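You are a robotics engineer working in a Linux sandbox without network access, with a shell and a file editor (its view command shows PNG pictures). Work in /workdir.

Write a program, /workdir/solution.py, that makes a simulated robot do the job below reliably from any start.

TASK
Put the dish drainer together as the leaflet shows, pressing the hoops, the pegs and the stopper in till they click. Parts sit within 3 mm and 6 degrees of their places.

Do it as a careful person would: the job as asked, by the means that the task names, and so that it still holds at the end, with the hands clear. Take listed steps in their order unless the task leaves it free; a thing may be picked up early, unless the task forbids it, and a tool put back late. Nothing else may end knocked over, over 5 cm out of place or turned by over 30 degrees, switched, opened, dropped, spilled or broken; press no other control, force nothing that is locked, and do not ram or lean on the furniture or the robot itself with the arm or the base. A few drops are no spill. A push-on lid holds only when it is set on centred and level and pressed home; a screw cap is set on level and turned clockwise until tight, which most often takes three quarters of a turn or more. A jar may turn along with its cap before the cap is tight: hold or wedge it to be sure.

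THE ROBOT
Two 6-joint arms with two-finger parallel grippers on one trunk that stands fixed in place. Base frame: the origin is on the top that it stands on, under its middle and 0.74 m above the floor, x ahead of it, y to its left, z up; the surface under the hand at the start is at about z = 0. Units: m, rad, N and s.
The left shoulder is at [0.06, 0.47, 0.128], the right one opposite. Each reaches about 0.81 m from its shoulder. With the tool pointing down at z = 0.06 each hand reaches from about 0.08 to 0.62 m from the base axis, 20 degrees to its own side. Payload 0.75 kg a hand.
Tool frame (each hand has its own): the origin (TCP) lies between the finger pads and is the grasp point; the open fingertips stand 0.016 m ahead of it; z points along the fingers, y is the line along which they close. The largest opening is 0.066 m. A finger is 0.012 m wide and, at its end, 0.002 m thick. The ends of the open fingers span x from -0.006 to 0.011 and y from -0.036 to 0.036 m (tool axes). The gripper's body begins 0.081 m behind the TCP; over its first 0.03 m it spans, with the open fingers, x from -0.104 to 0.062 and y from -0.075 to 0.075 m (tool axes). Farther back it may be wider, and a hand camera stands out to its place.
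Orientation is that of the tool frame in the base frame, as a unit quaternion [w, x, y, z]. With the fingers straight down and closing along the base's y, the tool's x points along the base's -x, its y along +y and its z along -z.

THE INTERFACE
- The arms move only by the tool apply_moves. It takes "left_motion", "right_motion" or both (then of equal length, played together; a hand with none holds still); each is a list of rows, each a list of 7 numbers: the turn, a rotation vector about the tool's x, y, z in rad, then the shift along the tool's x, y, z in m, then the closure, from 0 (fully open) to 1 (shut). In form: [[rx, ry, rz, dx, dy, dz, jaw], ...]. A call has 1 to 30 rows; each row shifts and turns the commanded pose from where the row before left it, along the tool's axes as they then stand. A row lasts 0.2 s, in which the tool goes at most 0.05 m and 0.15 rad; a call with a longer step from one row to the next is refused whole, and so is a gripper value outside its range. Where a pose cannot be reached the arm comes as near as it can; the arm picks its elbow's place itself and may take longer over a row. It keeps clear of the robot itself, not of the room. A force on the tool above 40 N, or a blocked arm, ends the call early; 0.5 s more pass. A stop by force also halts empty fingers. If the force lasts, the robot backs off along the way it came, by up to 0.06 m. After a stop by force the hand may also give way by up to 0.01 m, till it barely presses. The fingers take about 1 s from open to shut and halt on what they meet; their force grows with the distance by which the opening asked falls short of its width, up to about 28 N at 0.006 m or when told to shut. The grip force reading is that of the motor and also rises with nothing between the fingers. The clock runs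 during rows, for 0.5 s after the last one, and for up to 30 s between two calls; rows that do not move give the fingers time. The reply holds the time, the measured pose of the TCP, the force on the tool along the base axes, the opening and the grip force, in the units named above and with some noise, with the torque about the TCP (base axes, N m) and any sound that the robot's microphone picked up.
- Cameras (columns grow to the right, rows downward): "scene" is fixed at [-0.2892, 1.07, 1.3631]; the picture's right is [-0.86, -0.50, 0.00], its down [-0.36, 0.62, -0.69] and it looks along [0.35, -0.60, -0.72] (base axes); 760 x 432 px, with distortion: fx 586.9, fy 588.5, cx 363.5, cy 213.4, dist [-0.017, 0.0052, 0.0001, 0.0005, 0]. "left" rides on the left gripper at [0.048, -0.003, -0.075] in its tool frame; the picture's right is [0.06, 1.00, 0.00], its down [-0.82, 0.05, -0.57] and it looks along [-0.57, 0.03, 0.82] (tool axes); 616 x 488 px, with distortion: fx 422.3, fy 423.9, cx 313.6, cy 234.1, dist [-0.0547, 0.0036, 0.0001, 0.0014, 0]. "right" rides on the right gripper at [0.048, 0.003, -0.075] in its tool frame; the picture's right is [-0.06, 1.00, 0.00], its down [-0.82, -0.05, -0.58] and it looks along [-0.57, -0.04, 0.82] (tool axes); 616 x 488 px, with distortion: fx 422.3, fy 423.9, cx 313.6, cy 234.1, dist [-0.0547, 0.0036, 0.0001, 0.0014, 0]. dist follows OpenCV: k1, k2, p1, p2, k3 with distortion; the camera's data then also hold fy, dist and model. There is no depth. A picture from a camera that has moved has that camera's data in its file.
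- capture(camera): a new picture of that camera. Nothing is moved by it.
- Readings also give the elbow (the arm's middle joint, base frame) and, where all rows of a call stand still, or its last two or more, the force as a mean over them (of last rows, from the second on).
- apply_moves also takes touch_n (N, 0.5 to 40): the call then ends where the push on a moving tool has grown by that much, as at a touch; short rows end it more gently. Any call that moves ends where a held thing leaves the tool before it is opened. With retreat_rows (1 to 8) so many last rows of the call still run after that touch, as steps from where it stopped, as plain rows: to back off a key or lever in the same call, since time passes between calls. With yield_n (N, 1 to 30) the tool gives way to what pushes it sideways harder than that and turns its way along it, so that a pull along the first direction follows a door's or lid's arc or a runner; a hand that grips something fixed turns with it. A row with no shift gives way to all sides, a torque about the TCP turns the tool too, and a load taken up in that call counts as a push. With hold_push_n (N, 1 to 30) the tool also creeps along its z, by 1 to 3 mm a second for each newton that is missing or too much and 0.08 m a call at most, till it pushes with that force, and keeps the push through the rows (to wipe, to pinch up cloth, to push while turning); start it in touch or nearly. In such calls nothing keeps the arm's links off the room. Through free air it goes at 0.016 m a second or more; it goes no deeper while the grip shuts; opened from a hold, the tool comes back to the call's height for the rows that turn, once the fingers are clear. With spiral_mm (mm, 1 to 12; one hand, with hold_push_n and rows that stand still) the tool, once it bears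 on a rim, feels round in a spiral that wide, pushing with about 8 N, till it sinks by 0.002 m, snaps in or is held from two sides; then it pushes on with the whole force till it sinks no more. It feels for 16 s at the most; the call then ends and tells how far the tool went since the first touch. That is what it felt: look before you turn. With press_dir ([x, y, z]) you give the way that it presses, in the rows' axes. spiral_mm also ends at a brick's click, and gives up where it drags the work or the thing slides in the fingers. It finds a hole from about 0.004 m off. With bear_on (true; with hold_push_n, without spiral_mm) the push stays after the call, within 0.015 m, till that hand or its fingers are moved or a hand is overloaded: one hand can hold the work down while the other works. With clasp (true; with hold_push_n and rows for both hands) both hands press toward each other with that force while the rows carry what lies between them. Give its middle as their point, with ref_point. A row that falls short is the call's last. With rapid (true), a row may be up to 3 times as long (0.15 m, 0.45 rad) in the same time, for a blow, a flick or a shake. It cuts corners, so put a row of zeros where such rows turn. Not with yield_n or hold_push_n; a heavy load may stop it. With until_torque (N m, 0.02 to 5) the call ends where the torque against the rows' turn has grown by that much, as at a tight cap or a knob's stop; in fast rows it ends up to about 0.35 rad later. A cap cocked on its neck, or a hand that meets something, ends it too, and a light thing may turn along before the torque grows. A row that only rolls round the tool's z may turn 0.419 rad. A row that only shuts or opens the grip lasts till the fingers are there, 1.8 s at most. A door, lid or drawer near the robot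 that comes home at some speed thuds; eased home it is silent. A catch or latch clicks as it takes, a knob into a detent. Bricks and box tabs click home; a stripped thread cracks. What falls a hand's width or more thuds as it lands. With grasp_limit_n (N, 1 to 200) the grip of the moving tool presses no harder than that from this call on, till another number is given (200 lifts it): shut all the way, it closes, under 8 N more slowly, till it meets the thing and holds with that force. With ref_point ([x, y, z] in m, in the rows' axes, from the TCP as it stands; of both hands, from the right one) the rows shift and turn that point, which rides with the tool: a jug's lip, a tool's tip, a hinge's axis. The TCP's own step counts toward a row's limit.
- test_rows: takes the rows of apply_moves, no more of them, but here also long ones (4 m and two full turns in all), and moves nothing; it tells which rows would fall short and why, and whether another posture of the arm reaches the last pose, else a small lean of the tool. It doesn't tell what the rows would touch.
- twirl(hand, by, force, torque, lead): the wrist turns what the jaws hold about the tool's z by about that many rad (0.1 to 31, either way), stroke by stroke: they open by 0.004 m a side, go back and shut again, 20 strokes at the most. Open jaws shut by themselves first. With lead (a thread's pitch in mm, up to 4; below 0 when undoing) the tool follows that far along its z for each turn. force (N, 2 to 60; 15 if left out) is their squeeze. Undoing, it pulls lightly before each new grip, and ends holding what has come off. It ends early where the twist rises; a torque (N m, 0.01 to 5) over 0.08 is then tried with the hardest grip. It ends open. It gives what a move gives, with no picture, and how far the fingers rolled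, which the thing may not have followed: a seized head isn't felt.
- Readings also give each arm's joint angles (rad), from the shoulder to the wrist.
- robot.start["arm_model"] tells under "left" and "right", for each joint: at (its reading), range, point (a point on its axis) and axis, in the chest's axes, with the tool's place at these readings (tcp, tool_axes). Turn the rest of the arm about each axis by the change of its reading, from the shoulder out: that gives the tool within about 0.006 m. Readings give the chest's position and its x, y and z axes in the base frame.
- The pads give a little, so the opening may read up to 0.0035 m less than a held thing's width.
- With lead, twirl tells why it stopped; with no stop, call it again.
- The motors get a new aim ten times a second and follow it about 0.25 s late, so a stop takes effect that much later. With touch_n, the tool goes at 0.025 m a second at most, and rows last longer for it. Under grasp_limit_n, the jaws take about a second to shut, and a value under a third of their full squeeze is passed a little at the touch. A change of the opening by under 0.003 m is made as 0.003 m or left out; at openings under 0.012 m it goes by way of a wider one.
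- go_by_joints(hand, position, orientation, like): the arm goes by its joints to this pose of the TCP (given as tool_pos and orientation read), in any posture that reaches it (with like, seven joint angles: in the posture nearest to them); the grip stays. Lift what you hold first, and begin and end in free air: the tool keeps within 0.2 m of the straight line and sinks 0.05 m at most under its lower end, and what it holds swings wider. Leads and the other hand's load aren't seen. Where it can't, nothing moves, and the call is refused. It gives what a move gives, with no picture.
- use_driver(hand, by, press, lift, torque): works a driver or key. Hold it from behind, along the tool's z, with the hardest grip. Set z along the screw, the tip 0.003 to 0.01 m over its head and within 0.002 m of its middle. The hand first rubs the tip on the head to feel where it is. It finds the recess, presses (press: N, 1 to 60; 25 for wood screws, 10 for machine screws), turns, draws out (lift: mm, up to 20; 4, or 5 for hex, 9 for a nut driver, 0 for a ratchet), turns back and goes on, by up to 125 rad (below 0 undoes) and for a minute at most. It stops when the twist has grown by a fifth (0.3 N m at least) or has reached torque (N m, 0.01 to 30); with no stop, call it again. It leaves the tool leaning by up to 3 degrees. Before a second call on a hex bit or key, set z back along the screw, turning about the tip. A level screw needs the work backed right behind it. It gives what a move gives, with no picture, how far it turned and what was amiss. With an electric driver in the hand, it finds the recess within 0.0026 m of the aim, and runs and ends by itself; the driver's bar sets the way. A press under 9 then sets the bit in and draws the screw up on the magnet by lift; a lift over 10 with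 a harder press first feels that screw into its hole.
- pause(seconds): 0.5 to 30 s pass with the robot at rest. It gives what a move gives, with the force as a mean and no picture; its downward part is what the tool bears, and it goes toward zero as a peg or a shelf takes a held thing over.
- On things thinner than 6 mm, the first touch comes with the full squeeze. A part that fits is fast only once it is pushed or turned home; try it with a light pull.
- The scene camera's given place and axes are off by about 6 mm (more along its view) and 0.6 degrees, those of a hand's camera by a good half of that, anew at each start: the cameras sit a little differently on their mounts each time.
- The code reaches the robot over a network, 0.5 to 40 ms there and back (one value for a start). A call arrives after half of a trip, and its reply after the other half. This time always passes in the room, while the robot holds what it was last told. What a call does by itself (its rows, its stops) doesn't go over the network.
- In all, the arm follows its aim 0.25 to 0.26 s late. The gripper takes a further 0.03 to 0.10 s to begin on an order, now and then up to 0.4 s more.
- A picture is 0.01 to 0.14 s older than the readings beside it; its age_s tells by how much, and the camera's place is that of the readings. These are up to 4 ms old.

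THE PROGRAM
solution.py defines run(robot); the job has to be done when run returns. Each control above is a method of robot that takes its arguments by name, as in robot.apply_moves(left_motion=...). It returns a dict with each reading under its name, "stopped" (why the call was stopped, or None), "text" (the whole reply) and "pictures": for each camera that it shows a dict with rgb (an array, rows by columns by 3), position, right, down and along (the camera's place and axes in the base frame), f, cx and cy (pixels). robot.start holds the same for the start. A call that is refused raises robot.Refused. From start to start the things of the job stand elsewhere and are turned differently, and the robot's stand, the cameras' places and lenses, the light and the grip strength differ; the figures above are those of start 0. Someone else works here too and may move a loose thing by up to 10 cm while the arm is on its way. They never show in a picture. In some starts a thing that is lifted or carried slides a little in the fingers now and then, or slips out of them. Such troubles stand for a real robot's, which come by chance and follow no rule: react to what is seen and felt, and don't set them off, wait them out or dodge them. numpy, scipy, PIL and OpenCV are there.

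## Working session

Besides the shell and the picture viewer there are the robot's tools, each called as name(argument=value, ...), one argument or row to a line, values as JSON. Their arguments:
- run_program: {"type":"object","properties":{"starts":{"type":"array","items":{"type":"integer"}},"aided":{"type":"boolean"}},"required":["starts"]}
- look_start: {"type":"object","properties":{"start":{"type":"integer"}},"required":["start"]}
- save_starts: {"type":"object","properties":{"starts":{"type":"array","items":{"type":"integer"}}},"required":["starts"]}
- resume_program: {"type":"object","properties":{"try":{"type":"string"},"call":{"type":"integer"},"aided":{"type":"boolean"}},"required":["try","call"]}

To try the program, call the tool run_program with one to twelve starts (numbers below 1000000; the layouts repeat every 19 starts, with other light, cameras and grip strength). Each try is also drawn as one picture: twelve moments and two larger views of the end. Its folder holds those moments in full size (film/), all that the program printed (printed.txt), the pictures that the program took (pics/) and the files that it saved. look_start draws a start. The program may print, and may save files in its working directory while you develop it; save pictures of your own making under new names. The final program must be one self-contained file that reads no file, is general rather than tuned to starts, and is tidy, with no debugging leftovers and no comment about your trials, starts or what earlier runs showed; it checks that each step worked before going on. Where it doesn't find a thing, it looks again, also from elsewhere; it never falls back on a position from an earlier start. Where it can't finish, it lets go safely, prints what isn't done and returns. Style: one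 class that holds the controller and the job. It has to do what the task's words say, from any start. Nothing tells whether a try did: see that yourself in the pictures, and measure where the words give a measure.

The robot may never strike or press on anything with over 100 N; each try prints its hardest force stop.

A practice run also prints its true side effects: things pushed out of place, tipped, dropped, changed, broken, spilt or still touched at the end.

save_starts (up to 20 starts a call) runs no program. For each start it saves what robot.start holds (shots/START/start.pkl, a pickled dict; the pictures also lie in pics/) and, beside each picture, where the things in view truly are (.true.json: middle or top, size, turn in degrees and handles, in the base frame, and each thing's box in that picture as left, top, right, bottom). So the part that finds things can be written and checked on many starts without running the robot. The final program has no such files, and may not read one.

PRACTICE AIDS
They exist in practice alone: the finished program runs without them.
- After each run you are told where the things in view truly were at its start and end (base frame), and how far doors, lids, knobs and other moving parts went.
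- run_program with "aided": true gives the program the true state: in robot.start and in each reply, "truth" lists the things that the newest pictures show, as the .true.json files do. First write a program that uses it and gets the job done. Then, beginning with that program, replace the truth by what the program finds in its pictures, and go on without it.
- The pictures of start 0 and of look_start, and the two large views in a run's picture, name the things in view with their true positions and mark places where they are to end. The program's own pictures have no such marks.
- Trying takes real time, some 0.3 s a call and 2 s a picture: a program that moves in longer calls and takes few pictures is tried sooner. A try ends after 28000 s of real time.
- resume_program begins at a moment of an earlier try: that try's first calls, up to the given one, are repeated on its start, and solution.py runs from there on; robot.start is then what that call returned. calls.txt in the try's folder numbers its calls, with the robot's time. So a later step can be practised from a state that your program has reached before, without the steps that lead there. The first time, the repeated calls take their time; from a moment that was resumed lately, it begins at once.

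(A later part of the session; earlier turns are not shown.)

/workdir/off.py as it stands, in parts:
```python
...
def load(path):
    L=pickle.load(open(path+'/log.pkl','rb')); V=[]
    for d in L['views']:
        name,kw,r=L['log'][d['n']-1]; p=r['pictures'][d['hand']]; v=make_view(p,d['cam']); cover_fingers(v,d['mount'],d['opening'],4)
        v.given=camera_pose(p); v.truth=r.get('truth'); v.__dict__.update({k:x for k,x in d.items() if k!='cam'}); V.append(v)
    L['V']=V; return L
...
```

```bash
cd /workdir && cat dev/rec.py dev/e2.py build.py off.py pf.py mock.py t7.py mont.py; cat runs/005_start1/printed.txt | cut -c1-220
```

```text
import pickle, time, traceback
np.set_printoptions(precision=2, suppress=True, linewidth=200)
class Rec:
    def __init__(s, robot):
        s.robot=robot; s.start=robot.start; s.Refused=robot.Refused; s.log=[]; s.n=0
    def __getattr__(s, name):
        def call(**kw):
            r=getattr(s.robot,name)(**kw); s.n+=1
            s.log.append((name,kw,{k:v for k,v in r.items() if k!='pictures' or name=='capture'})); return r
        return call
def extra(r): return [l for l in r['text'].split('\n') if l and not l.startswith(('t:','left','right','chest'))]
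class Dev(Job):
    def __init__(s, robot):
        s.views=[]; s.live=[]; s.tag=''; s.moves=[]; s.t0=time.time(); super().__init__(robot)
    def look(s, arm):
        v=super().look(arm); s.views.append(dict(n=s.robot.n,hand=arm.hand,cam=v.cam,mount=arm.mount,opening=arm.opening,tag=s.tag,tools=[a.tool for a in s.arms],openings=[a.opening for a in s.arms],base=s.base,parts=[(p.kind.name,p.pose) for p in s.parts],held=[a.held and (a.held.kind.name,a.held.pose) for a in s.arms],qs=[a.q for a in s.arms],v=Record(cam=v.cam))); s.live.append(v); return v
    def send(s, arm, aims, **o):
        q0=arm.q
        try: super().send(arm,aims,**o)
        finally:
            s.moves.append((s.robot.n,arm.hand,q0-arm.offsets,arm.q-arm.offsets,arm.aim,np.array(aims),s.tag))
            if extra(s.reply): print('   #',s.robot.n,extra(s.reply))
    def note(s,*w):
        if w[0]=='calibrate':
            x=w[3]; k=3+18*(w[1]=='right')
            if w[2]>=9: print("cal",s.robot.n,w[1],w[2],'off',x[k:k+6]/DEG,'mount',x[k+6:k+9]/MM,x[k+9:k+12]/DEG,'root',x[k+12:k+15]/MM,'base',x[:2]/MM,round(x[2]/DEG,2),'rms %.2f'%w[4][36:].std(),'%.0fs'%(time.time()-s.t0))
        else: print(s.robot.n,'%.0fs'%(time.time()-s.t0),*w)
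    def dump(s):
        for d,v in zip(s.views,s.live): d['anchored']=v.cam; d.pop('v')
        pickle.dump(dict(start=s.robot.start,log=s.robot.log,views=s.views,fixtures={k:m for k,(f,m) in s.fixtures.items()},moves=s.moves,base=s.base,cal={a.hand:(a.offsets,a.mount,a.given_mount,a.root) for a in s.arms}),open('log.pkl','wb'))
def run(robot):
    job=Dev(Rec(robot))
    try: exp(job)
    except Exception: traceback.print_exc(file=__import__('sys').stdout)
    finally: job.dump()
def seat_it(job,arm,seat):
    part=arm.held; kind=part.kind; job.tag='hover '+kind.name
    T=job.tool_over(arm,seat,0); keep=job.balls_of(arm,solve_joints(arm.root,np.array([T,T@shift(-EZ*STAND_OFF)]))).reshape(-1,4)
    views=job.observe(arm.other,part,3,keep)
    for v in views: print('   single',end=' '); f=fit([v],kind.form,part.pose,stiffness(3*MM,3*DEG),job.surroundings(arm.other,[part]),(10,7,5,3,2,2)); print(f.hits,round(f.share,2),gap(f.pose,part.pose)*UNITS)
    job.refit(part,views,arm.other,stiffness(3*MM,3*DEG)); job.look(arm)
    foot=at(part.in_hand,kind.feet.mean(0))
    err=lambda: gap(part.pose@shift(kind.feet.mean(0)),job.seat_pose(seat)@shift(kind.feet.mean(0)))*UNITS
    for h in (9,6,3):
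        job.line(arm,job.tool_over(arm,seat,seat.depth+h*MM),0.003); print('  down',err())
    job.settle(arm,job.tool_over(arm,seat,seat.depth+3*MM),foot); print('  settled',err())
    job.tag='over '+kind.name; job.anchored_look(arm.other)
    for h in np.r_[seat.depth-np.array([0,3,6])*MM,np.arange(seat.depth-10*MM,0.004,-0.015)]:
        job.line(arm,job.tool_over(arm,seat,h),0.003); print('  in %.0f'%(h/MM),err(),np.array(job.reply[arm.hand+'_wrist_force']))
    job.tag='press '+kind.name; A=tool_at(arm.root,arm.aim+arm.offsets); more=None; f0=job.reply[arm.hand+'_wrist_force'][2]
    for i in range(1,25):
        q=solve_joints(arm.root,shift(-EZ*0.0025*i)@A)-arm.offsets; job.send(arm,[q,q,q]); F=np.array(job.reply[arm.hand+'_wrist_force'])
        print('  press %.1f'%(i*2.5),err(),F,(arm.aim+arm.offsets-arm.q)*1e3,'%.1f'%(arm.opening/MM))
        if 'click' in job.reply['text'] and more is None: more=2
        if more is not None:
            more-=1
            if more<0: break
        if length(F)>(31 if seat.clicks else 14): break
    job.anchored_look(arm.other)
    q=arm.q-arm.offsets-arm.lag.mean(0); job.send(arm,np.linspace(arm.aim,q,4)[1:]); job.draw_back(arm)
    part.seat=seat; seat.part=part; job.tag='seated '+kind.name
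    job.refit(part,job.observe(arm.other,part,2),arm.other,stiffness(3*MM,3*DEG)); print('  RESULT',err())
def exp(job):
    for arm in job.arms: job.regain_aim(arm)
    job.survey(job.calibrate())
    S=job.steps
    for seat in (S[2][0],S[1][3],S[0][0],S[4][0],S[5][0],S[3][2]):
        free=[p for p in job.parts if p.kind is seat.kind and p.seat is None]
        try:
            job.tag='pick '+seat.kind.name
            pr=job.prospects(free[0],seat); part,arm,turn,grip=job.best_pick(free,pr); job.pick(part,arm,turn,grip); job.look(arm); arm=job.bring(arm,seat,pr)
            seat_it(job,arm,seat)
        except Setback as e:
            print('SETBACK',e)
            if 'no hand' not in str(e): break
import sys,glob
def lib(): return ''.join(open(f).read() for f in sorted(glob.glob('/workdir/src/*.py')))
if __name__=='__main__':
    s=lib()
    for f in sys.argv[1:]: s+='\n'+open(f).read()
    open('/workdir/solution.py','w').write(s)
import build,pickle,time,json,sys,glob
from mont import mont
open('/workdir/_lib.py','w').write(build.lib()); exec(compile(build.lib(),'/workdir/_lib.py','exec'))
np.set_printoptions(precision=2,suppress=True,linewidth=200)
def draw(view,things,z=1.5,around=None,crop=None,mask=True,col=(0,255,0),gamma=1):
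    src=view.rgb[:,:,::-1]
    if gamma!=1: src=(255*(src/255.)**gamma).astype(np.uint8)
    im=cv2.resize(src,None,fx=z,fy=z,interpolation=cv2.INTER_CUBIC)
    for form,M in things:
        k=samples(view,form,M,around); P,out,_=edges_from(form,at(inv(M),view.cam[:3,3])); _,uv,n=edge_pixels(view,form,k,M,P[k],out[k])
        for u,m in zip(uv,n):
            t=np.array([-m[1],m[0]])*1.0; a=((u-t+0.5)*z-0.5)*16; b=((u+t+0.5)*z-0.5)*16
            cv2.line(im,tuple(a.astype(int).tolist()),tuple(b.astype(int).tolist()),col,1,cv2.LINE_AA,4)
    if mask:
        cs,_=cv2.findContours(cv2.resize((~view.free).astype(np.uint8),im.shape[1::-1],interpolation=cv2.INTER_NEAREST),cv2.RETR_LIST,cv2.CHAIN_APPROX_SIMPLE); cv2.drawContours(im,cs,-1,(255,0,255),1)
    if crop is not None:
        x,y,w,h=[int(c*z) for c in crop]; x=max(0,min(x,im.shape[1]-w)); y=max(0,min(y,im.shape[0]-h)); im=im[y:y+h,x:x+w]
    return im
def load(path):
    L=pickle.load(open(path+'/log.pkl','rb')); V=[]
    for d in L['views']:
        name,kw,r=L['log'][d['n']-1]; p=r['pictures'][d['hand']]; v=make_view(p,d['cam']); cover_fingers(v,d['mount'],d['opening'],4)
        v.given=camera_pose(p); v.truth=r.get('truth'); v.__dict__.update({k:x for k,x in d.items() if k!='cam'}); V.append(v)
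    L['V']=V; return L
def recal(L,dz=0):
    for v in L['V']:
        off,mount,gm,root=L['cal'][v.hand]; v.q=solve_joints(SHOULDER[v.hand],v.given@inv(gm)); v.cam=shift(EZ*dz)@tool_at(root,v.q+off)@mount; v.mount=mount; cover_fingers(v,mount,v.opening,4)
from off import *
def truth_of(L):
    T={}
    for name,kw,r in L['log']:
        for t in r.get('truth') or []: T[(t['name'],tuple(t['centre']))]=t
    return list(T.values())
def world(L):
    t=[t for t in truth_of(L) if 'base' in t['name']][0]; return L['base']@inv(upright(*t['centre'][:2],0,t['yaw']*DEG))
def ortho(v,M,ax,rng,res=0.25,gamma=.8,step=10):
    a=np.arange(rng[0],rng[1],res); b=np.arange(rng[3],rng[2],-res); A,B=np.meshgrid(a,b); P=np.zeros(A.shape+(3,)); P[...,ax[0]]=A*MM; P[...,ax[1]]=B*MM
    uv=project(v,at(M,P.reshape(-1,3))).reshape(A.shape+(2,)).astype(np.float32); im=cv2.remap(v.rgb,uv,None,cv2.INTER_CUBIC)[:,:,::-1]; im=(255*(im/255.)**gamma).astype(np.uint8).copy(); ov=im.copy()
    for t in range(-400,400,step):
        x=int((t-rng[0])/res); cv2.line(ov,(x,0),(x,2000),(255,0,0),1); cv2.putText(im,str(t),(x+1,im.shape[0]-3),0,.35,(0,0,255)); y=int((rng[3]-t)/res); cv2.line(ov,(0,y),(2000,y),(255,0,0),1); cv2.putText(im,str(t),(1,y-1),0,.35,(0,0,255))
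    return cv2.addWeighted(im,.75,ov,.25,0)
def pfit(items,builder,g,fixed=(),sched=(8,8,6,5,4,3,3,2,2,2),pinfo=None,prior=3,quiet=False):
    """items: list of [views, M, around]"""
    names=[k for k in g if k not in fixed]; g=dict(g); pinfo=stiffness(.005,.05) if pinfo is None else pinfo; M0=[it[1] for it in items]
    for reach in sched:
        S=builder(Record(**g)); Sd=[builder(Record(**{**g,k:g[k]+.01})) for k in names]; rows=[]; n=len(items); N=6*n+len(names)
        for i,(V,M,around) in enumerate(items):
            for v in V:
                k=samples(v,S,M,around)
                if not len(k): continue
                uv,nm,_=expect(v,S,k,M); d,st,J=measure(v,S,k,M,reach); A=np.zeros((len(k),N)); A[:,6*i:6*i+6]=J
                for j,s in enumerate(Sd): A[:,6*n+j]=np.sum((expect(v,s,k,M)[0]-uv)*nm,1)/.01*(st>0)
                rows.append((d,st,A))
        d,st,A=(np.concatenate(c) for c in zip(*rows)); x=np.zeros(N); P=np.zeros((N,N)); b=np.zeros(N)
        for i in range(n): P[6*i:6*i+6,6*i:6*i+6]=pinfo; b[6*i:6*i+6]=pinfo@gap(M0[i],items[i][1])
        P[6*n:,6*n:]=np.eye(len(names))/prior**2
        for c in(.8,.5,.3,.3):
            w=np.minimum(st/10,1)**2/(1+((d-A@x)/(c*reach))**2)**2; H=A.T@(A*w[:,None])+P; x=np.linalg.solve(H,A.T@(w*d)+b)
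        for i in range(n): items[i][1]=nudge(items[i][1],x[6*i:6*i+6])
        for k,y in zip(names,x[6*n:]): g[k]+=y
    r=d-A@x; ok=(st>2.5)&(abs(r)<1); sd=dict(zip(names,np.sqrt(np.diag(np.linalg.inv(H)))[6*n:]))
    if not quiet: print('inl %.2f n %d sd %.2f'%(ok.mean(),len(ok),r[ok].std()),' '.join('%s=%.2f'%(k,g[k])+('(%.2f)'%sd[k] if k in sd and sd[k]>.15 else '') for k in g))
    return g
def crops(V,form,M,size=170,z=2.5,n=8,around=None,gamma=.8):
    c=[(len(samples(v,form,M,around))/length(v.cam[:3,3]-M[:3,3])**.7,i) for i,v in enumerate(V)]; out=[]
    for _,i in sorted(c,reverse=True)[:n]:
        u=project(V[i],M[:3,3]); out.append(draw(V[i],[(form,M)],z,around,(u[0]-size/2,u[1]-size/2,size,size),False,gamma=gamma))
    return out
from off import *
class MockRobot:
    Refused=RuntimeError
    def __init__(s,k):
        s.start=pickle.load(open(f'shots/{k}/start.pkl','rb')); s.M={h:read_tool(s.start,h) for h in HANDS}; s.o={h:OPEN for h in HANDS}; s.n=0; s.rows=0
    def reply(s):
        r=dict(stopped=None,text='',t=0); s.n+=1
        for h in HANDS:
            r[h+'_tool_pos']=s.M[h][:3,3]; r[h+'_orientation']=np.roll(Rotation.from_matrix(s.M[h][:3,:3]).as_quat(),1); r[h+'_opening']=s.o[h]; r[h+'_joint angles']=[0]*7; r[h+'_finger_force']=0; r[h+'_wrist_force']=[0,0,0]
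        return r
    def go_by_joints(s,hand,position,orientation,like=None):
        s.M[hand]=pose(Rotation.from_quat(np.roll(orientation,-1)).as_matrix(),position); return s.reply()
    def apply_moves(s,left_motion=(),right_motion=(),**kw):
        for h,rows in zip(HANDS,(left_motion,right_motion)):
            for r in rows:
                assert length(np.array(r[:3]))<=.15 and length(np.array(r[3:6]))<=.05
                s.M[h]=s.M[h]@pose(rot(r[:3]),r[3:6]); s.o[h]=OPEN*(1-r[6]); s.rows+=1
        return s.reply()
    def capture(s,camera):
        p=dict(s.start['pictures'][camera]); C=s.M[camera]@inv(read_tool(s.start,camera))@camera_pose(p)
        p.update(position=C[:3,3],right=C[:3,0],down=C[:3,1],along=C[:3,2]); s.n+=1; return dict(pictures={camera:p})
from mock import *
exec(open('dev/rec.py').read())
LAG*=0
TR=pickle.load(open('truth19.pkl','rb'))
NAMES={'glass peg':PEG,'low plate hoop':LOW_HOOP,'tall plate hoop':TALL_HOOP,'cutlery holder':HOLDER,'cutlery divider':DIVIDER}
def setup(k,cls):
    job=cls(Rec(MockRobot(k))); T=TR[k]; rng=np.random.default_rng(k)
    for arm in job.arms: job.regain_aim(arm)
    b=[t for t in T if 'base' in t['name']][0]; job.base=upright(*b['centre'][:2],BASE_LEVEL,b['yaw']*DEG); del job.fixtures['unseen']
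    far=at(job.base,np.array([(x,y,0) for x in(-1,1) for y in(-1,1)])*np.r_[BASE_HALF,0])[:,0].max()
    job.fixtures['leaflet']=LEAFLET,upright(max(far+.022,.48),b['centre'][1],0,0)
    def row(n): 
        C=np.array(sorted([t['centre'] for t in T if n in t['name']])); return C,np.arctan2(*(C[-1]-C[0])[1::-1])
    C,a=row('peg'); tray=upright(*C[0,:2],0,a)@shift(mm(110,-88,0)); job.fixtures['tray']=TRAY,tray
    C,a=row('hoop'); rack=upright(*C[0,:2],0,a)@shift(mm(135,0,0)); job.fixtures['rack']=RACK,rack
    add=lambda kind,M: job.parts.append(Record(kind=kind,pose=M,in_hand=None,setting=0.,seat=None))
    for kind,M in STANDS['tray']: add(kind,tray@M)
    for i in range(7): kind,M=STANDS['rack'][2*i+(i>3)]; add(kind,rack@M)
    H=[t for t in T if 'holder' in t['name']]
    for t in H: add(HOLDER,upright(*t['centre'],t['yaw']*DEG)@pose(about(0,t['tilt']*DEG)))
    for kind,n,z,R in((HOLDER,2-len(H),.057,np.eye(3)),(STOPPER,1,.0215,about(1,110*DEG))):
        while n:
            M=tray@shift((rng.uniform(-.13,.16),rng.uniform(-.1,.1),z))@pose(about(2,rng.uniform(0,7))@R)
            if solid_gaps(gather([(p.kind.form,p.pose) for p in job.parts]),placed(M,kind.balls)).min()>.008: add(kind,M); n-=1
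    return job
class M(Dev):
    def route(s,arm,goal,around):
        w=super().route(arm,goal,around)
        if w is None and 0:
            ld=s.load_of(arm)
            for q in(arm.q,goal):
                S=np.vstack([q,s.stations(arm,q)]); print(tool_at(arm.root,q)[:3,2:].T.ravel(),q,'\n room',joint_room(S),'\n gap',s.clearance(arm,S,around,load=ld)*1e3)
        return w
    def refit(s,*a,**k): return True
    def look(s,arm): return arm.view
    def set_jaws(s,arm,w,**o): super().set_jaws(arm,w or s.w,**o)
    def take(s,arm,part,grip): s.w=part.kind.widths[grip]; super().take(arm,part,grip)
    def note(s,*w):
        if w[0]=='pick': s.line_.append('%s %s %.1f t%s'%(w[1][:4],w[2][0],w[3],w[4].split()[-1]))
        if w[0]=='pass': s.line_[-1]+=' >%s t%s'%(w[1][0],w[3].split()[-1])
if __name__=='__main__':
  for k in map(int,sys.argv[1:]):
    job=setup(k,M); job.line_=[]; t=time.time()
    for step in job.steps:
        for seat in step:
            free=[p for p in job.parts if p.kind is seat.kind and p.seat is None]; part=free[0]
            try:
                pr=job.prospects(free[0],seat); part,arm,turn,grip=job.best_pick(free,pr); job.pick(part,arm,turn,grip); arm=job.bring(arm,seat,pr)
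                job.line(arm,job.tool_over(arm,seat,0)); job.draw_back(arm)
            except Setback as e:
                job.line_.append('!!'+str(e))
                for a in job.arms: a.held=None; job.follow(a,np.linspace(a.q,HOME[a.hand],40))
            part.seat=seat; seat.part=part; part.pose=job.seat_pose(seat)
    print(k,'yaw %.0f'%(yaw_of(job.base)/DEG),'%.0fs'%(time.time()-t),job.robot.n,' | '.join(job.line_),flush=True)
import cv2, numpy as np, sys
def mont(ims, cols, out, scale=1.0, labels=None):
    ims=[cv2.imread(i) if isinstance(i,str) else i for i in ims]
    ims=[cv2.resize(i,None,fx=scale,fy=scale,interpolation=cv2.INTER_CUBIC if scale>1 else cv2.INTER_AREA) for i in ims]
    h=max(i.shape[0] for i in ims); w=max(i.shape[1] for i in ims)
    rows=(len(ims)+cols-1)//cols
    M=np.zeros((rows*h,cols*w,3),np.uint8)
    for k,i in enumerate(ims):
        if i.ndim==2: i=cv2.cvtColor(i,cv2.COLOR_GRAY2BGR)
        i=i.copy()
        if labels: cv2.putText(i,str(labels[k]),(4,16),0,0.55,(0,0,255),2)
        M[k//cols*h:k//cols*h+i.shape[0],k%cols*w:k%cols*w+i.shape[1]]=i
    cv2.imwrite(out,M)
if __name__=='__main__':
    out,cols,scale=sys.argv[1],int(sys.argv[2]),float(sys.argv[3])
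    mont(sys.argv[4:],cols,out,scale,[s.split('/')[-1][:-4] for s in sys.argv[4:]])
cal 25 left 9 off [-0.    0.04 -0.22  2.95  1.35  2.24] mount [ 5.62  0.99 -8.29] [-0.04 -0.59  0.03] root [ 0.  -0.   0.2] base [275.25  31.22] 176.09 rms 0.47 65s
cal 45 right 9 off [ 0.55 -0.43 -0.24 -1.57  0.11 -3.96] mount [1.42 0.55 4.01] [ 0.35  0.13 -0.06] root [0.04 2.   0.49] base [269.84  26.61] 175.39 rms 0.55 114s
45 120s leaflet 128 0.9770992366412213 [0.5  0.01 0.  ]
59 152s board rack 627 0.6741935483870968
59 153s found low hoop [0.18 0.3  0.05] [ 0.   -0.01  1.  ]
59 153s found low hoop [0.22 0.31 0.05] [-0.01 -0.    1.  ]
59 153s found low hoop [0.27 0.31 0.05] [-0.  0.  1.]
59 153s found low hoop [0.31 0.32 0.05] [-0.01  0.    1.  ]
59 153s found tall hoop [0.36 0.32 0.07] [-0. -0.  1.]
59 153s found tall hoop [0.4  0.32 0.07] [-0. -0.  1.]
59 153s found tall hoop [0.45 0.33 0.07] [-0. -0.  1.]
74 191s board tray 385 0.6626506024096386
74 191s found peg [ 0.21 -0.25  0.06] [-0.  0.  1.]
74 191s found peg [ 0.27 -0.25  0.06] [0. 0. 1.]
74 191s found peg [ 0.32 -0.25  0.06] [-0.  0.  1.]
74 191s found peg [ 0.38 -0.25  0.06] [ 0. -0.  1.]
74 191s found divider [ 0.23 -0.38  0.07] [0. 0. 1.]
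74 191s found divider [ 0.3  -0.37  0.07] [-0.  0.  1.]
75 203s loose holder 297 0.8735294117647059
75 203s found holder [ 0.47 -0.41  0.06] [0.   0.01 1.  ]
75 208s loose holder 280 0.8832807570977917
75 208s found holder [ 0.44 -0.32  0.06] [0.   0.01 1.  ]
75 211s loose stopper 265 0.9532374100719424
75 211s found stopper [ 0.31 -0.3   0.02] [-0.09  0.93 -0.35]
75 212s pick low hoop left 0.11 w12 at [ 0.  -1.5 37. ] tilt 0
78 224s refit low hoop 21 0.58 [-0.39 -0.01  0.36 -0.08  0.06  0.09]
82 229s at grip [ 0.24 -0.37  0.18 -0.17 -0.27  0.33]
83 231s shut 0.011 0.012 33.1 [ 0.24 -0.37  0.08 -0.17 -0.27  0.32]
88 248s anchor 389 0.89 [ 0.07  0.11 -0.39 -0.08 -0.04 -0.04]
90 257s anchor 286 0.81 [ 0.23 -0.1  -0.42 -0.1  -0.16 -0.08]
92 261s anchor 175 0.53 [-0.16 -0.46  0.18 -0.34 -0.15 -0.22]
   single 81 0.98 [ 0.69 -0.22 -0.3  -0.05 -0.56  0.34]
   single 60 0.94 [ 0.7  -0.51 -0.35  0.1  -0.07  0.17]
   single 53 0.87 [ 0.37 -1.28 -0.11 -2.41 -0.47  0.18]
92 261s refit low hoop 182 0.88 [ 0.52 -0.24 -0.39 -0.22 -0.01  0.16]
  down [ 0.15 -0.42 20.47  0.21  0.07 -0.31]
  down [ 0.61  0.81 17.71  0.06  0.41  0.23]
  down [ 1.51  0.96 15.29  0.2  -0.09  0.21]
  settled [-0.11 -0.12 17.45  0.13  0.16 -0.18]
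99 269s anchor 170 0.52 [-0.19 -0.44  0.17 -0.34 -0.14 -0.23]
  in 14 [ 0.29 -0.18 13.06  0.04 -0.08 -0.14] [ 6.2 -8.7  1.4]
  in 11 [ 0.16 -0.4  11.63 -0.12 -0.07 -0.16] [ 6.8 -9.1  0.2]
  in 8 [-0.38  0.44  5.47  0.2   0.09 -0.2 ] [ 2.  -1.9  2.5]
  press 2.5 [-0.4   0.43  3.47  0.2   0.1  -0.21] [ 2.1 -2.6  3.3] [ 0.31  0.7  -1.34  1.64 -2.37 -0.64] 11.0
  press 5.0 [-0.12 -0.07  1.76  0.19  0.1  -0.22] [ 0.9 -0.7  7.5] [ 0.36 -0.58  3.49  1.7  -5.92 -0.81] 11.0
  press 7.5 [ 0.48 -0.69  1.55  0.11  0.02 -0.23] [ 3.1 -3.4 12.2] [  0.22   0.45   9.7    1.35 -11.21  -0.94] 11.0
  press 10.0 [ 1.68 -1.91  1.02 -0.31 -0.37 -0.09] [ 4.8 -4.  18. ] [ 0.51  5.98  7.45 -0.48 -4.58  2.22] 11.0
  press 12.5 [ 2.28 -2.15  0.91 -0.48 -0.53 -0.1 ] [ 3.9 -4.6 19.4] [ 0.12 10.15  8.88 -1.18 -6.25  1.83] 11.0
  press 15.0 [ 3.57 -2.21  0.8  -0.73 -0.76 -0.11] [ 5.2 -3.2 21.2] [-1.52 15.39  8.5  -2.18 -5.29  0.21] 11.0
  press 17.5 [ 4.75 -2.96 -0.12 -0.9  -0.91 -0.05] [ 4.4 -3.4 21. ] [-2.38 16.42 12.24 -2.83 -6.11  0.72] 11.0
  press 20.0 [ 4.94 -3.06 -1.02 -0.9  -0.91 -0.05] [ 2.8 -2.2 20.7] [ -2.62  17.47  16.08  -2.78 -11.     0.34] 11.0
  press 22.5 [ 5.2  -3.47 -4.52 -0.9  -0.9  -0.08] [ 4.  -1.5 17.7] [-2.68 15.13 16.46 -2.64 -9.05 -0.17] 9.2
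  press 25.0 [ 5.5  -3.62 -4.63 -1.07 -1.06 -0.09] [ 2.9 -2.8 23.5] [ -2.66  20.37  16.12  -3.33 -10.02  -0.15] 9.2
  press 27.5 [ 5.7  -3.64 -4.73 -1.15 -1.14 -0.1 ] [ 2.6  0.1 26.1] [ -2.8   24.36  17.9   -3.67 -13.82  -0.32] 9.2
  press 30.0 [ 5.55 -4.29 -6.86 -1.4  -1.2  -0.21] [ 1.4 -0.1 20.2] [-2.61 27.4  14.15 -2.2  -8.89 -2.42] 8.5
  press 32.5 [ 5.41 -4.73 -7.99 -1.57 -1.19 -0.14] [ 1.6  0.9 22. ] [-2.87 30.31 14.13 -0.39 -9.42 -2.09] 8.3
  press 35.0 [ 5.69 -4.73 -8.89 -1.57 -1.19 -0.15] [-0.2  2.9 23.1] [ -3.41  31.71  17.42  -0.31 -14.14  -2.78] 8.0
  press 37.5 [ 5.75 -5.38 -9.52 -1.81 -1.26 -0.16] [-1.   1.9 23.8] [ -3.57  35.97  16.87   1.13 -13.57  -3.67] 7.8
  press 40.0 [  5.65  -5.71 -10.62  -1.9   -1.34  -0.18] [-1.5  5.1 25.8] [ -2.82  38.91  16.89   0.8  -14.53  -3.06] 7.8
  press 42.5 [  5.75  -6.   -21.21  -1.59  -1.17  -0.08] [ 3.2 -3.1 22.5] [-2.31 24.16 13.12  0.14 -2.2  -0.52] 5.5
  press 45.0 [  5.93  -6.13 -22.11  -1.67  -1.24  -0.09] [ 2.6 -2.5 22.6] [-2.33 27.3  13.49 -0.16 -3.75 -0.66] 5.3
  press 47.5 [  5.93  -6.56 -23.01  -1.76  -1.32  -0.1 ] [ 1.5 -0.5 22.3] [-1.64 30.03 14.54 -0.51 -5.54 -0.05] 5.3
  press 50.0 [  5.98  -6.69 -23.84  -1.92  -1.31  -0.11] [ 1.   1.7 23.1] [-2.61 33.86 14.06  1.39 -6.61 -1.93] 5.1
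  press 52.5 [  6.27  -7.52 -25.04  -2.01  -1.39  -0.12] [-0.4  2.9 22.2] [-1.98 34.7  17.18  1.04 -8.58 -1.37] 4.8
  press 55.0 [  6.53  -7.96 -27.65  -2.1   -1.46   0.02] [ 1.4  1.  24.1] [-1.78 35.11 16.09  0.71 -5.87  1.38] 4.4
  press 57.5 [  6.72  -8.31 -28.25  -2.26  -1.61  -0.16] [-1.5  1.8 23.6] [-1.38 39.88 14.72  0.11 -5.38 -1.09] 4.1
  press 60.0 [  6.22  -8.56 -36.06  -1.94  -1.28  -0.2 ] [ 1.6 -1.3 21. ] [-1.21 27.2  17.45  1.98 -3.32 -2.21] 2.5
127 324s anchor 155 0.53 [-0.29 -0.63  0.24 -0.36 -0.16 -0.27]
133 343s anchor 288 0.74 [ 0.06 -0.46 -0.45 -0.09 -0.12  0.02]
136 355s anchor 219 0.79 [-0.06  0.09  0.22 -0.06 -0.03 -0.06]
136 355s refit low hoop 12 0.18 [ 1.76 -0.19  2.21  1.41 -0.32 -0.33]
  RESULT [  6.46  -8.58 -35.64  -1.94  -1.45  -0.2 ]
136 361s pick peg right 0.01 w13 at [ 1.5  0.  40. ] tilt 0
140 378s refit peg 48 0.96 [ 0.04 -0.13 -0.29  0.    0.01 -0.  ]
144 383s at grip [-0.13 -0.28 -0.17  0.22 -0.08 -0.13]
145 385s shut 0.0115 0.013000000000000001 32.5 [-0.23 -0.48 -0.86  0.11 -0.08 -0.13]
151 407s anchor 97 0.87 [-0.11 -0.2  -0.15 -0.02  0.01 -0.04]
153 415s anchor 261 0.8 [ 0.33  0.08  0.25  0.01 -0.06  0.01]
155 419s anchor 226 0.79 [ 0.5   0.24 -0.01 -0.13 -0.06  0.06]
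   single 14 0.27 [ 0.6   0.24 -0.04  0.85 -0.37 -0.01]
   single 30 0.81 [ 0.28  0.33 -0.06 -0.43 -0.58  0.  ]
   single 28 0.8 [-0.05  0.19  0.36 -0.18 -0.9   0.  ]
155 419s refit peg 69 0.55 [ 0.44 -0.07 -0.13  0.47 -0.13 -0.  ]
  down [ 0.55 -0.65 21.78 -0.21 -0.12 -0.25]
  down [-0.3  -0.2  19.66 -0.06  0.08  0.13]
  down [ 0.03 -0.06 17.57 -0.11 -0.07  0.13]
  settled [ 0.03 -0.06 17.57 -0.11 -0.07  0.13]
160 424s anchor 221 0.78 [ 0.53  0.17 -0.07 -0.14 -0.06  0.08]
  in 14 [ 0.07  0.32 14.27  0.05 -0.12  0.15] [0.  1.1 3. ]
  in 11 [ 0.01  1.07 10.76  0.3  -0.11 -0.08] [0.3 0.7 3.1]
  in 8 [-0.06  0.26  7.46 -0.16  0.04 -0.08] [0.4 0.1 4.1]
  press 2.5 [ 0.19  0.12  5.35 -0.   -0.   -0.06] [0.8 1.9 3.2] [-0.68 -2.26 -1.58  2.53  1.55 -1.37] 11.5
  press 5.0 [ 0.19  0.19  3.25 -0.16  0.05 -0.06] [0.1 1.6 3.5] [-0.76 -4.85  3.74  2.53 -4.01 -1.36] 11.5
  press 7.5 [-0.25  0.16  1.45  0.   -0.   -0.05] [0.9 0.4 5.2] [-1.62 -0.93  0.17  2.43 -1.51 -1.99] 11.5
  press 10.0 [ 0.59  2.06  1.35  0.31 -0.1  -0.15] [ 1.6  5.7 14.5] [-1.26 -0.12  7.25  2.33 -3.75 -3.33] 11.5
   # 168 ['heard: snap']
  press 12.5 [ 0.84  1.66  0.25  0.36 -0.21 -0.04] [ 2.3  5.  16.7] [-1.35  3.53  6.53  3.76 -5.26 -1.86] 11.5
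  press 15.0 [ 1.12  2.01  0.15  0.51 -0.26 -0.03] [ 0.1  2.4 17.8] [-1.04  7.13  9.34  3.7  -8.85 -1.45] 11.5
  press 17.5 [ 1.29  2.76  0.04  0.92 -0.31 -0.03] [ 1.5  1.5 20.3] [-0.29 13.62  7.69  2.09 -6.66 -0.1 ] 11.5
  press 20.0 [ 1.71  3.14 -0.24  1.02 -0.51  0.02] [ 0.2  1.5 22.2] [-1.54 16.97 10.22  4.97 -9.65 -1.23] 11.5
  press 22.5 [ 1.86  3.55 -0.64  1.33 -0.62  0.03] [ 0.9  1.6 24.3] [-1.49 23.09  8.12  4.85 -8.01 -1.01] 11.5
  press 25.0 [ 2.03  4.27 -1.84  1.59 -0.62  0.04] [ 0.3  0.3 24.7] [-0.69 26.12  7.95  3.25 -6.66  0.42] 11.5
  press 27.5 [ 2.08  4.47 -3.13  1.64 -0.72  0.05] [-0.6 -2.1 25.2] [-1.67 28.25  8.87  4.69 -8.26 -0.87] 11.5
  press 30.0 [ 2.54  5.19 -4.93  1.89 -0.72  0.06] [ 0.6 -0.3 25.3] [-0.23 30.42  7.92  3.05 -5.28  1.25] 11.5
  press 32.5 [ 2.6   5.65 -5.63  2.05 -0.77  0.06] [ 0.9 -0.2 24.6] [-0.42 33.69  9.15  2.97 -6.95  1.19] 11.5
  press 35.0 [ 3.07  5.91 -6.32  2.2  -0.82  0.07] [-1.5 -2.3 25.8] [ 0.4  37.16 10.08  2.86 -8.54  2.17] 11.5
  press 37.5 [ 3.32  6.21 -7.31  2.25 -0.92  0.08] [-1.1 -3.8 24.9] [ -0.24  39.23  12.16   4.32 -11.24   1.17] 11.5
  press 40.0 [ 3.64  7.12 -9.3   2.56 -1.02  0.09] [-0.6 -2.6 25.4] [-0.15 42.23  9.17  4.15 -5.6   1.51] 11.5
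  press 42.5 [  3.7    7.48 -10.19   2.71  -1.07   0.1 ] [-0.6 -4.3 26.7] [-0.27 45.75  9.32  4.07 -6.44  1.55] 11.5
  press 45.0 [  4.26   7.9  -12.6    2.71  -1.07   0.06] [-0.6 -3.6 26.6] [ 0.63 44.38 11.78  4.   -7.58  1.76] 11.5
  press 47.5 [  4.41   8.47 -14.59   2.87  -1.12  -0.04] [-0.7 -2.7 26.2] [ 0.56 46.09 10.83  3.92 -5.49  0.06] 11.5
  press 50.0 [  4.61   8.8  -16.7    2.82  -1.01  -0.03] [-0.7 -3.6 27.4] [ 1.68 44.43 14.85  2.32 -9.3   1.86] 11.5
  press 52.5 [  4.98   9.16 -19.27   3.08  -1.26  -0.01] [ 0.4 -1.2 26.4] [ 0.45 48.52  8.03  5.24 -0.85 -0.17] 11.5
  press 55.0 [  5.44   9.48 -21.57   3.07  -1.26  -0.01] [-0.1 -1.5 27.3] [ 1.23 47.72  9.98  5.14 -2.01  0.77] 11.5
  press 57.5 [  5.43   9.32 -24.39   3.02  -1.15   0.01] [-0.9 -1.7 26.3] [ 2.33 46.96 10.13  3.5  -2.86  2.63] 11.3
  press 60.0 [  6.04   9.94 -27.39   3.08  -1.25   0.17] [ 1.1 -0.2 26.1] [ 2.34 45.63 10.4   4.85 -0.36  4.97] 11.5
188 463s anchor 203 0.75 [ 0.53  0.17 -0.19 -0.08 -0.09  0.11]
194 475s anchor 63 0.72 [-0.17 -0.21 -0.36 -0.24 -0.06  0.01]
196 478s anchor 150 0.79 [-0.07 -0.24  0.12  0.02 -0.08  0.02]
196 478s refit peg 13 0.21 [-1.73  1.7   1.54 -0.57  0.19 -0.  ]
  RESULT [  5.48   9.65 -27.5    3.02  -1.15   0.27]
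196 485s pick stopper right 2.1 w28 at [ 5.22  0.   -8.85] tilt 105
200 498s refit stopper 12 0.27 [-3.73 -0.05 -0.31 -0.28  0.28  0.84]
SETBACK the stopper is not where it was
```

```bash
cd /workdir && ls runs/005_start1 runs/005_start1/film; cat runs/005_start0/printed.txt | cut -c1-200 | sed -n 20,140p; ls shots/0 shots/0/pics; python3 -c "
import json
for t in json.load(open('shots/0/pics/000_scene.true.json')): print(t)
" | cut -c1-400
```

```text
runs/005_start1:
calls.txt
film
film.png
log.pkl
pics
printed.txt
solution.py

runs/005_start1/film:
00_0s.png
01_29s.png
02_48s.png
03_74s.png
04_101s.png
05_124s.png
06_162s.png
07_201s.png
08_242s.png
09_288s.png
10_341s.png
11_394s.png
69 190s found holder [ 0.44 -0.32  0.06] [0. 0. 1.]
69 195s loose holder 247 0.894927536231884
69 195s found holder [ 0.32 -0.41  0.05] [ 0.   -0.17  0.99]
69 197s loose stopper 223 0.9612068965517241
69 197s found stopper [ 0.4  -0.22  0.02] [ 0.49  0.8  -0.34]
69 198s pick low hoop left 0.12 w12 at [ 0.   1.5 37. ] tilt 0
72 210s refit low hoop 22 0.85 [-0.3  -0.06  0.44 -0.16  0.23  0.37]
76 214s at grip [-0.11  0.17 -0.16  0.1   0.22  0.01]
77 215s shut 0.011 0.012 27.9 [-0.11  0.17 -0.36  0.1   0.22  0.01]
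83 239s anchor 407 0.88 [ 0.18 -0.03  0.56 -0.06 -0.04  0.01]
85 246s anchor 396 0.79 [ 0.25 -0.07  0.31  0.    0.04  0.09]
87 253s anchor 245 0.53 [ 0.27  0.31  0.23 -0.13  0.03 -0.03]
   single 62 0.89 [-0.02  0.13 -0.96  1.27  0.51  0.3 ]
   single 51 0.98 [-0.81  0.04 -0.31  1.03  0.34  0.08]
   single 65 0.82 [-0.46 -0.34 -0.58  0.88  0.25  0.38]
87 253s refit low hoop 173 0.86 [-0.09  0.16 -0.76  1.03  0.35  0.06]
  down [-1.02  0.21 18.48  0.7   0.59 -0.02]
  down [-1.36  0.41 15.45  0.47  0.59 -0.02]
  down [-0.98  0.36 14.42  0.13  0.24  0.33]
  settled [-0.82 -0.38 16.75 -0.1   0.13  0.1 ]
97 264s anchor 237 0.52 [ 0.3   0.2   0.33 -0.17  0.02 -0.05]
  in 14 [-1.66  0.18 11.55  0.12  0.36 -0.25] [ 0.9 -0.3  3.6]
  in 11 [-1.57  0.18 11.45  0.12  0.37 -0.25] [ 0.8 -1.2  3.9]
  in 8 [ 0.22  0.64  5.93  0.24  0.02 -0.23] [ 0.2 -2.3  3.6]
  press 2.5 [-0.09  1.07  3.54  0.24  0.01 -0.23] [ 1.1 -2.9  2.1] [-1.36  1.06 -2.57 -0.23 -5.4  -5.56] 11.0
  press 5.0 [ 0.47  0.63  1.9   0.13 -0.1  -0.22] [ 1.  -1.5  6.6] [-1.54  2.25 -1.42 -0.59 -4.94 -5.57] 11.0
  press 7.5 [ 0.85 -0.11  2.05  0.02 -0.22 -0.22] [ 1.2 -1.9 11.5] [-0.95  4.95  3.71 -1.05 -9.96 -4.74] 11.0
  press 10.0 [ 1.15 -1.71  1.59 -0.21 -0.34 -0.22] [ 3.4 -5.  15.7] [  0.22   6.47   8.46  -0.22 -11.85  -3.79] 11.0
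  press 12.5 [ 1.99 -3.27  1.19 -0.56 -0.57 -0.22] [ 3.5 -4.3 15.9] [  0.54   9.66  10.77   0.34 -10.06  -3.64] 11.0
  press 15.0 [ 2.24 -4.43  1.09 -0.89 -0.8  -0.1 ] [ 1.5 -6.1 19.7] [ 1.46 15.3  10.32  0.69 -8.05 -0.8 ] 11.0
  press 17.5 [ 2.24 -4.98  0.28 -1.01 -0.8  -0.1 ] [ 1.  -3.8 19.5] [  1.43  17.31  13.1    2.02 -11.27  -1.26] 11.0
  press 20.0 [ 2.5  -5.42 -0.66 -1.12 -0.92 -0.22] [-0.3 -2.8 19.5] [  1.73  20.05  14.3    1.71 -12.43  -2.79] 11.0
  press 22.5 [ 2.5  -4.92 -3.93 -1.01 -0.92 -0.21] [ 1.4 -2.8 18. ] [  1.85  19.35  12.78   0.32 -11.77  -2.12] 9.2
  press 25.0 [ 2.79 -5.28 -4.94 -1.12 -0.92 -0.1 ] [-0.2 -2.7 21.5] [  1.05  21.19  15.13   1.63 -14.39  -1.36] 9.0
  press 27.5 [ 3.12 -5.76 -6.71 -1.35 -1.15 -0.21] [ 1.  -3.2 20.1] [ 1.56 25.27 11.21  0.93 -8.94 -2.58] 8.5
  press 30.0 [ 3.49 -6.09 -8.04 -1.46 -1.27 -0.09] [-0.3 -2.8 21.2] [ 1.66 27.78 11.38  0.37 -8.8  -0.21] 8.5
  press 32.5 [ 3.58 -6.09 -8.44 -1.46 -1.27 -0.09] [-0.7 -1.7 23.2] [  1.45  30.36  14.86   0.36 -14.87  -0.33] 8.5
  press 35.0 [ 4.4  -6.79 -9.3  -1.69 -1.49 -0.2 ] [-2.1  0.  25.5] [  1.32  34.09  14.65  -0.27 -12.8   -2.17] 8.3
  press 37.5 [  4.56  -7.02 -11.03  -1.81  -1.61  -0.31] [-0.6 -1.1 23.6] [  1.53  36.85  13.    -0.55 -11.11  -3.81] 8.0
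  press 40.0 [  4.76  -7.01 -11.93  -1.8   -1.61  -0.2 ] [-1.6  0.7 23.6] [  1.2   38.81  15.7   -0.7  -15.76  -2.  ] 7.7
  press 42.5 [  5.52  -6.78 -16.41  -1.81  -1.6   -0.31] [-1.4 -0.3 22.8] [ -0.62  35.9   13.17  -0.26 -10.35  -6.  ] 6.7
  press 45.0 [  5.61  -6.74 -17.32  -1.8   -1.72  -0.19] [-1.9  0.1 23.7] [  0.32  39.2   13.67  -2.4  -12.9   -2.09] 6.5
  press 47.5 [  5.91  -7.   -21.11  -1.8   -1.73  -0.18] [-1.5  0.2 23.8] [ 0.16 36.77 12.89 -2.39 -9.69 -2.21] 5.7
  press 50.0 [  6.3   -7.08 -21.72  -1.81  -1.85  -0.18] [-1.5  1.6 24.4] [  0.62  39.77  14.92  -4.31 -13.36  -0.87] 5.5
  press 52.5 [  6.77  -7.05 -25.91  -1.81  -1.84  -0.29] [-1.4  0.3 23.4] [-0.38 37.16 12.99 -4.03 -8.82 -3.95] 4.7
  press 55.0 [  7.05  -7.29 -26.44  -1.92  -1.96  -0.18] [-2.7  1.2 24.2] [ -0.23  41.37  13.34  -4.65 -10.57  -1.44] 4.7
  press 57.5 [  7.25  -7.57 -28.23  -1.92  -1.96  -0.17] [-2.5  1.6 24.6] [ -0.21  41.67  15.47  -4.7  -12.99  -1.32] 4.3
  press 60.0 [  7.72  -7.41 -31.93  -1.92  -2.08  -0.17] [-0.4 -0.4 24. ] [-0.2  40.96 12.19 -6.58 -7.77 -0.38] 3.5
125 321s anchor 189 0.53 [ 0.38  0.24  0.22 -0.19  0.01 -0.03]
131 335s anchor 214 0.77 [ 0.1   0.05  0.29 -0.09 -0.09  0.01]
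134 342s anchor 208 0.48 [0.53 0.17 0.19 0.04 0.2  0.14]
134 342s refit low hoop 11 0.15 [ 1.41  0.45 -1.82  0.56  0.11 -0.2 ]
  RESULT [  8.07  -7.01 -31.14  -2.04  -2.07  -0.17]
134 348s pick peg right 0.29 w13 at [-1.3   0.   40.75] tilt 30
138 359s refit peg 34 0.94 [ 0.15  0.21  0.47  0.02  0.28 -0.  ]
142 363s at grip [-0.15 -0.21  0.19  0.13  0.1   0.02]
143 365s shut 0.0115 0.013000000000000001 28.1 [ 0.06 -0.31  0.09  0.22  0.09  0.19]
149 384s anchor 218 0.77 [ 0.34 -0.25  0.77 -0.04 -0.12  0.09]
151 390s anchor 209 0.82 [ 0.16  0.92  0.1  -0.   -0.    0.12]
153 393s anchor 264 0.92 [ 0.23  1.04 -0.2   0.06  0.03  0.12]
   single 33 0.72 [ 0.47  1.4   0.11  0.08 -0.13  0.  ]
   single 26 0.87 [-0.24 -0.    0.37 -0.07 -0.42  0.  ]
   single 31 0.97 [-0.31 -0.04  0.22 -0.22 -0.68  0.  ]
153 394s refit peg 91 0.83 [ 0.01 -0.28 -0.17  0.16 -0.11  0.  ]
  down [-0.29 -0.99 21.37 -0.07  0.1  -0.12]
  down [-1.13 -1.77 15.27 -0.48  0.44 -0.08]
  down [-0.38 -0.75 11.9  -0.24  0.22  0.29]
  settled [-0.44 -0.89 15.17 -0.31  0.39 -0.17]
163 406s anchor 247 0.89 [ 0.17  1.02 -0.24  0.08  0.02  0.11]
  in 14 [ 0.47 -0.43 15.46 -0.05 -0.02 -0.08] [11.8 13.5  2.2]
  in 11 [ 1.11 -0.09  8.33 -0.11 -0.19 -0.12] [3.4 2.7 3.1]
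  in 8 [ 0.41  0.12  7.    0.16  0.03 -0.06] [10.8 14.2  1.3]
  press 2.5 [ 0.48  0.17  6.59  0.2  -0.07 -0.08] [10.7 13.6  1. ] [  0.15 -46.91  -4.38   4.54  -2.37  -4.63] 11.8
  press 5.0 [ 0.72  0.58  5.3   0.35 -0.13 -0.08] [ 9.9 12.7  1.4] [  0.38 -45.94  -2.92   3.64  -2.16  -4.39] 11.8
  press 7.5 [ 0.53  0.46  4.    0.35 -0.13 -0.09] [10.5 12.4  1.3] [  0.21 -44.98  -0.64   3.83  -5.43  -4.74] 11.8
  press 10.0 [ 0.39  0.    1.89  0.4  -0.26 -0.09] [11.1 13.1  2. ] [ -0.04 -40.8   -7.54   5.44  -0.57  -5.48] 11.8
  press 12.5 [ 0.44  0.37  1.91  0.5  -0.22 -0.07] [10.6 12.5  3.4] [  0.51 -40.25  -0.37   2.84  -7.29  -3.75] 11.8
  press 15.0 [ 0.53  0.57  1.91  0.5  -0.22 -0.06] [8.9 9.  1.7] [  0.42 -40.32   8.14   2.67 -15.74  -3.48] 11.8
  press 17.5 [ 1.17  1.23  1.83  0.89 -0.57 -0.05] [ 8.2 10.6  4.7] [  0.35 -33.13   0.29   3.42  -5.98  -3.82] 11.8
  press 20.0 [ 1.77  1.55  1.62  0.98 -0.8  -0.04] [ 8.2 11.2  5. ] [ -0.19 -30.67   2.23   6.    -6.56  -4.75] 11.8
  press 22.5 [ 1.93  2.24  1.66  1.23 -0.82 -0.02] [8.8 9.8 5.7] [  0.57 -28.3    5.33   2.43  -8.38  -2.66] 11.8
  press 25.0 [ 2.67  3.23  1.67  1.43 -1.01  0.02] [7.6 9.8 7.3] [  0.38 -27.21  10.14   2.57  -9.49  -2.19] 11.8
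  press 27.5 [ 3.16  3.71  1.69  1.62 -1.18  0.01] [7.2 9.1 6.7] [  0.43 -24.16  11.62   2.81  -9.72  -2.41] 11.8
  press 30.0 [ 3.87  4.35  1.61  1.85 -1.47  0.02] [9.2 9.4 8.3] [  0.1  -19.96   9.92   4.49  -5.76  -3.05] 11.8
  press 32.5 [ 4.05  4.58  1.63  2.01 -1.56  0.07] [6.6 9.  9.6] [  0.49 -16.39  10.92   3.11  -7.16  -1.4 ] 11.8
  press 35.0 [ 4.43  4.54  1.53  2.05 -1.66  0.05] [4.  4.7 8.8] [  0.58 -14.03  14.17   4.19 -11.08  -1.73] 11.8
  press 37.5 [ 5.65  6.11  1.38  2.44 -2.01  0.07] [ 8.2  9.3 11.3] [  0.32 -11.48  14.15   4.92  -4.54  -2.03] 11.8
  press 40.0 [ 6.2   6.78  1.3   2.62 -2.09  0.02] [ 8.   8.9 11.2] [  0.62 -10.14  18.72   4.17  -7.12  -2.52] 11.8
  press 42.5 [ 6.65  7.04  1.33  2.87 -2.34 -0.11] [ 8.3  8.  13. ] [ 0.22 -4.13 14.17  6.97 -2.54 -6.57] 11.8
  press 45.0 [ 6.82  7.19  1.23  2.91 -2.44 -0.13] [ 7.3  8.  13.7] [-0.22 -1.68 17.25  8.46 -6.46 -7.65] 11.8
   # 185 ['heard: snap']
  press 47.5 [ 5.95  6.07  0.63  2.91 -2.44 -0.15] [ 3.9  4.6 15.5] [-0.22  5.74 10.46  8.74 -7.11 -8.08] 11.8
  press 50.0 [ 6.13  6.3   0.66  3.07 -2.53 -0.1 ] [ 2.   2.7 16.1] [ 0.17  9.65 10.87  7.32 -8.23 -6.37] 11.8
  press 52.5 [ 6.23  6.5   0.66  3.07 -2.53 -0.1 ] [-3.  -1.6 16.8] [  0.08  10.72  17.44   7.1  -15.86  -6.08] 11.8
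  press 55.0 [ 6.2   6.64  0.55  3.1  -2.52 -0.2 ] [-2.2 -2.8 18.9] [ -0.25  12.45  22.4    7.86 -22.45  -8.46] 11.8
  press 57.5 [ 6.67  7.05  0.49  3.32 -2.78 -0.23] [-1.2 -0.7 18.5] [ -0.69  17.85  18.7   10.04 -18.26 -10.4 ] 11.8
  press 60.0 [ 6.76  7.49  0.44  3.41 -2.94  0.16] [-4.5 -4.8 18.9] [ -0.26  21.53  19.23   6.08 -19.13  -0.87] 11.8
191 455s anchor 224 0.88 [ 0.09  1.04  0.16 -0.17 -0.01  0.06]
196 462s anchor 23 0.59 [ 0.62 -0.95 -0.24 -0.01  0.07 -0.02]
198 467s anchor 128 0.72 [ 0.33 -0.33  1.    0.   -0.07  0.04]
198 467s refit peg 64 0.7 [-3.25 -3.13  0.9  -3.36  2.68 -0.01]
  RESULT [-0.11 -0.1   0.84 -0.26 -0.    0.01]
SETBACK no hand can take the stopper and seat it
198 474s pick holder right 0.03 w54 at [ 0.  -1.5 28. ] tilt 0
203 486s refit holder 45 0.75 [ 0.01 -0.39  0.77 -0.62 -0.04 -0.01]
209 491s at grip [ 0.29 -1.23  0.24 -0.02 -0.14  0.17]
210 493s shut 0.053 0.054 28.8 [ 0.27 -1.03 -0.38 -0.17 -0.07  0.02]
216 510s anchor 134 0.91 [ 0.73  0.92 -0.06 -0.04 -0.08  0.1 ]
218 517s anchor 73 0.81 [-0.39 -0.23  0.17 -0.02  0.06  0.01]
220 525s anchor 52 0.73 [-0.29 -0.07  0.29 -0.15  0.13 -0.07]
   single 23 0.64 [ 0.13  0.02  0.79 -0.97 -1.04 -0.52]
   single 10 1.0 [-0.36  0.19  0.24 -0.2  -0.36 -0.01]
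   single 29 0.69 [ 0.62  0.1  -0.21 -0.5  -0.34 -0.17]
220 525s refit holder 65 0.72 [-0.31  1.1   0.22 -0.22 -0.29  0.25]
  down [ 1.56  0.47 36.31 -0.33  0.13 -0.05]
  down [ 1.12 -0.09 35.32 -0.22  0.    0.04]
  down [ 0.86  0.46 33.47  0.12 -0.01 -0.22]
  settled [-0.31  0.13 33.96  0.11 -0.12 -0.11]
227 531s anchor 57 0.75 [-0.27 -0.13  0.22 -0.13  0.15 -0.08]
  in 31 [-0.94 -1.07 24.11 -0.66  0.6  -0.13] [-1.5 -1.9  1.5]
  in 28 [-0.23 -1.04 24.6  -0.55  0.36 -0.14] [10.5 12.7  1.6]
shots/0:
pics
start.pkl

shots/0/pics:
000_left.json
000_left.png
000_left.true.json
000_right.json
000_right.png
000_right.true.json
000_scene.json
000_scene.png
000_scene.true.json
time_s
things
```

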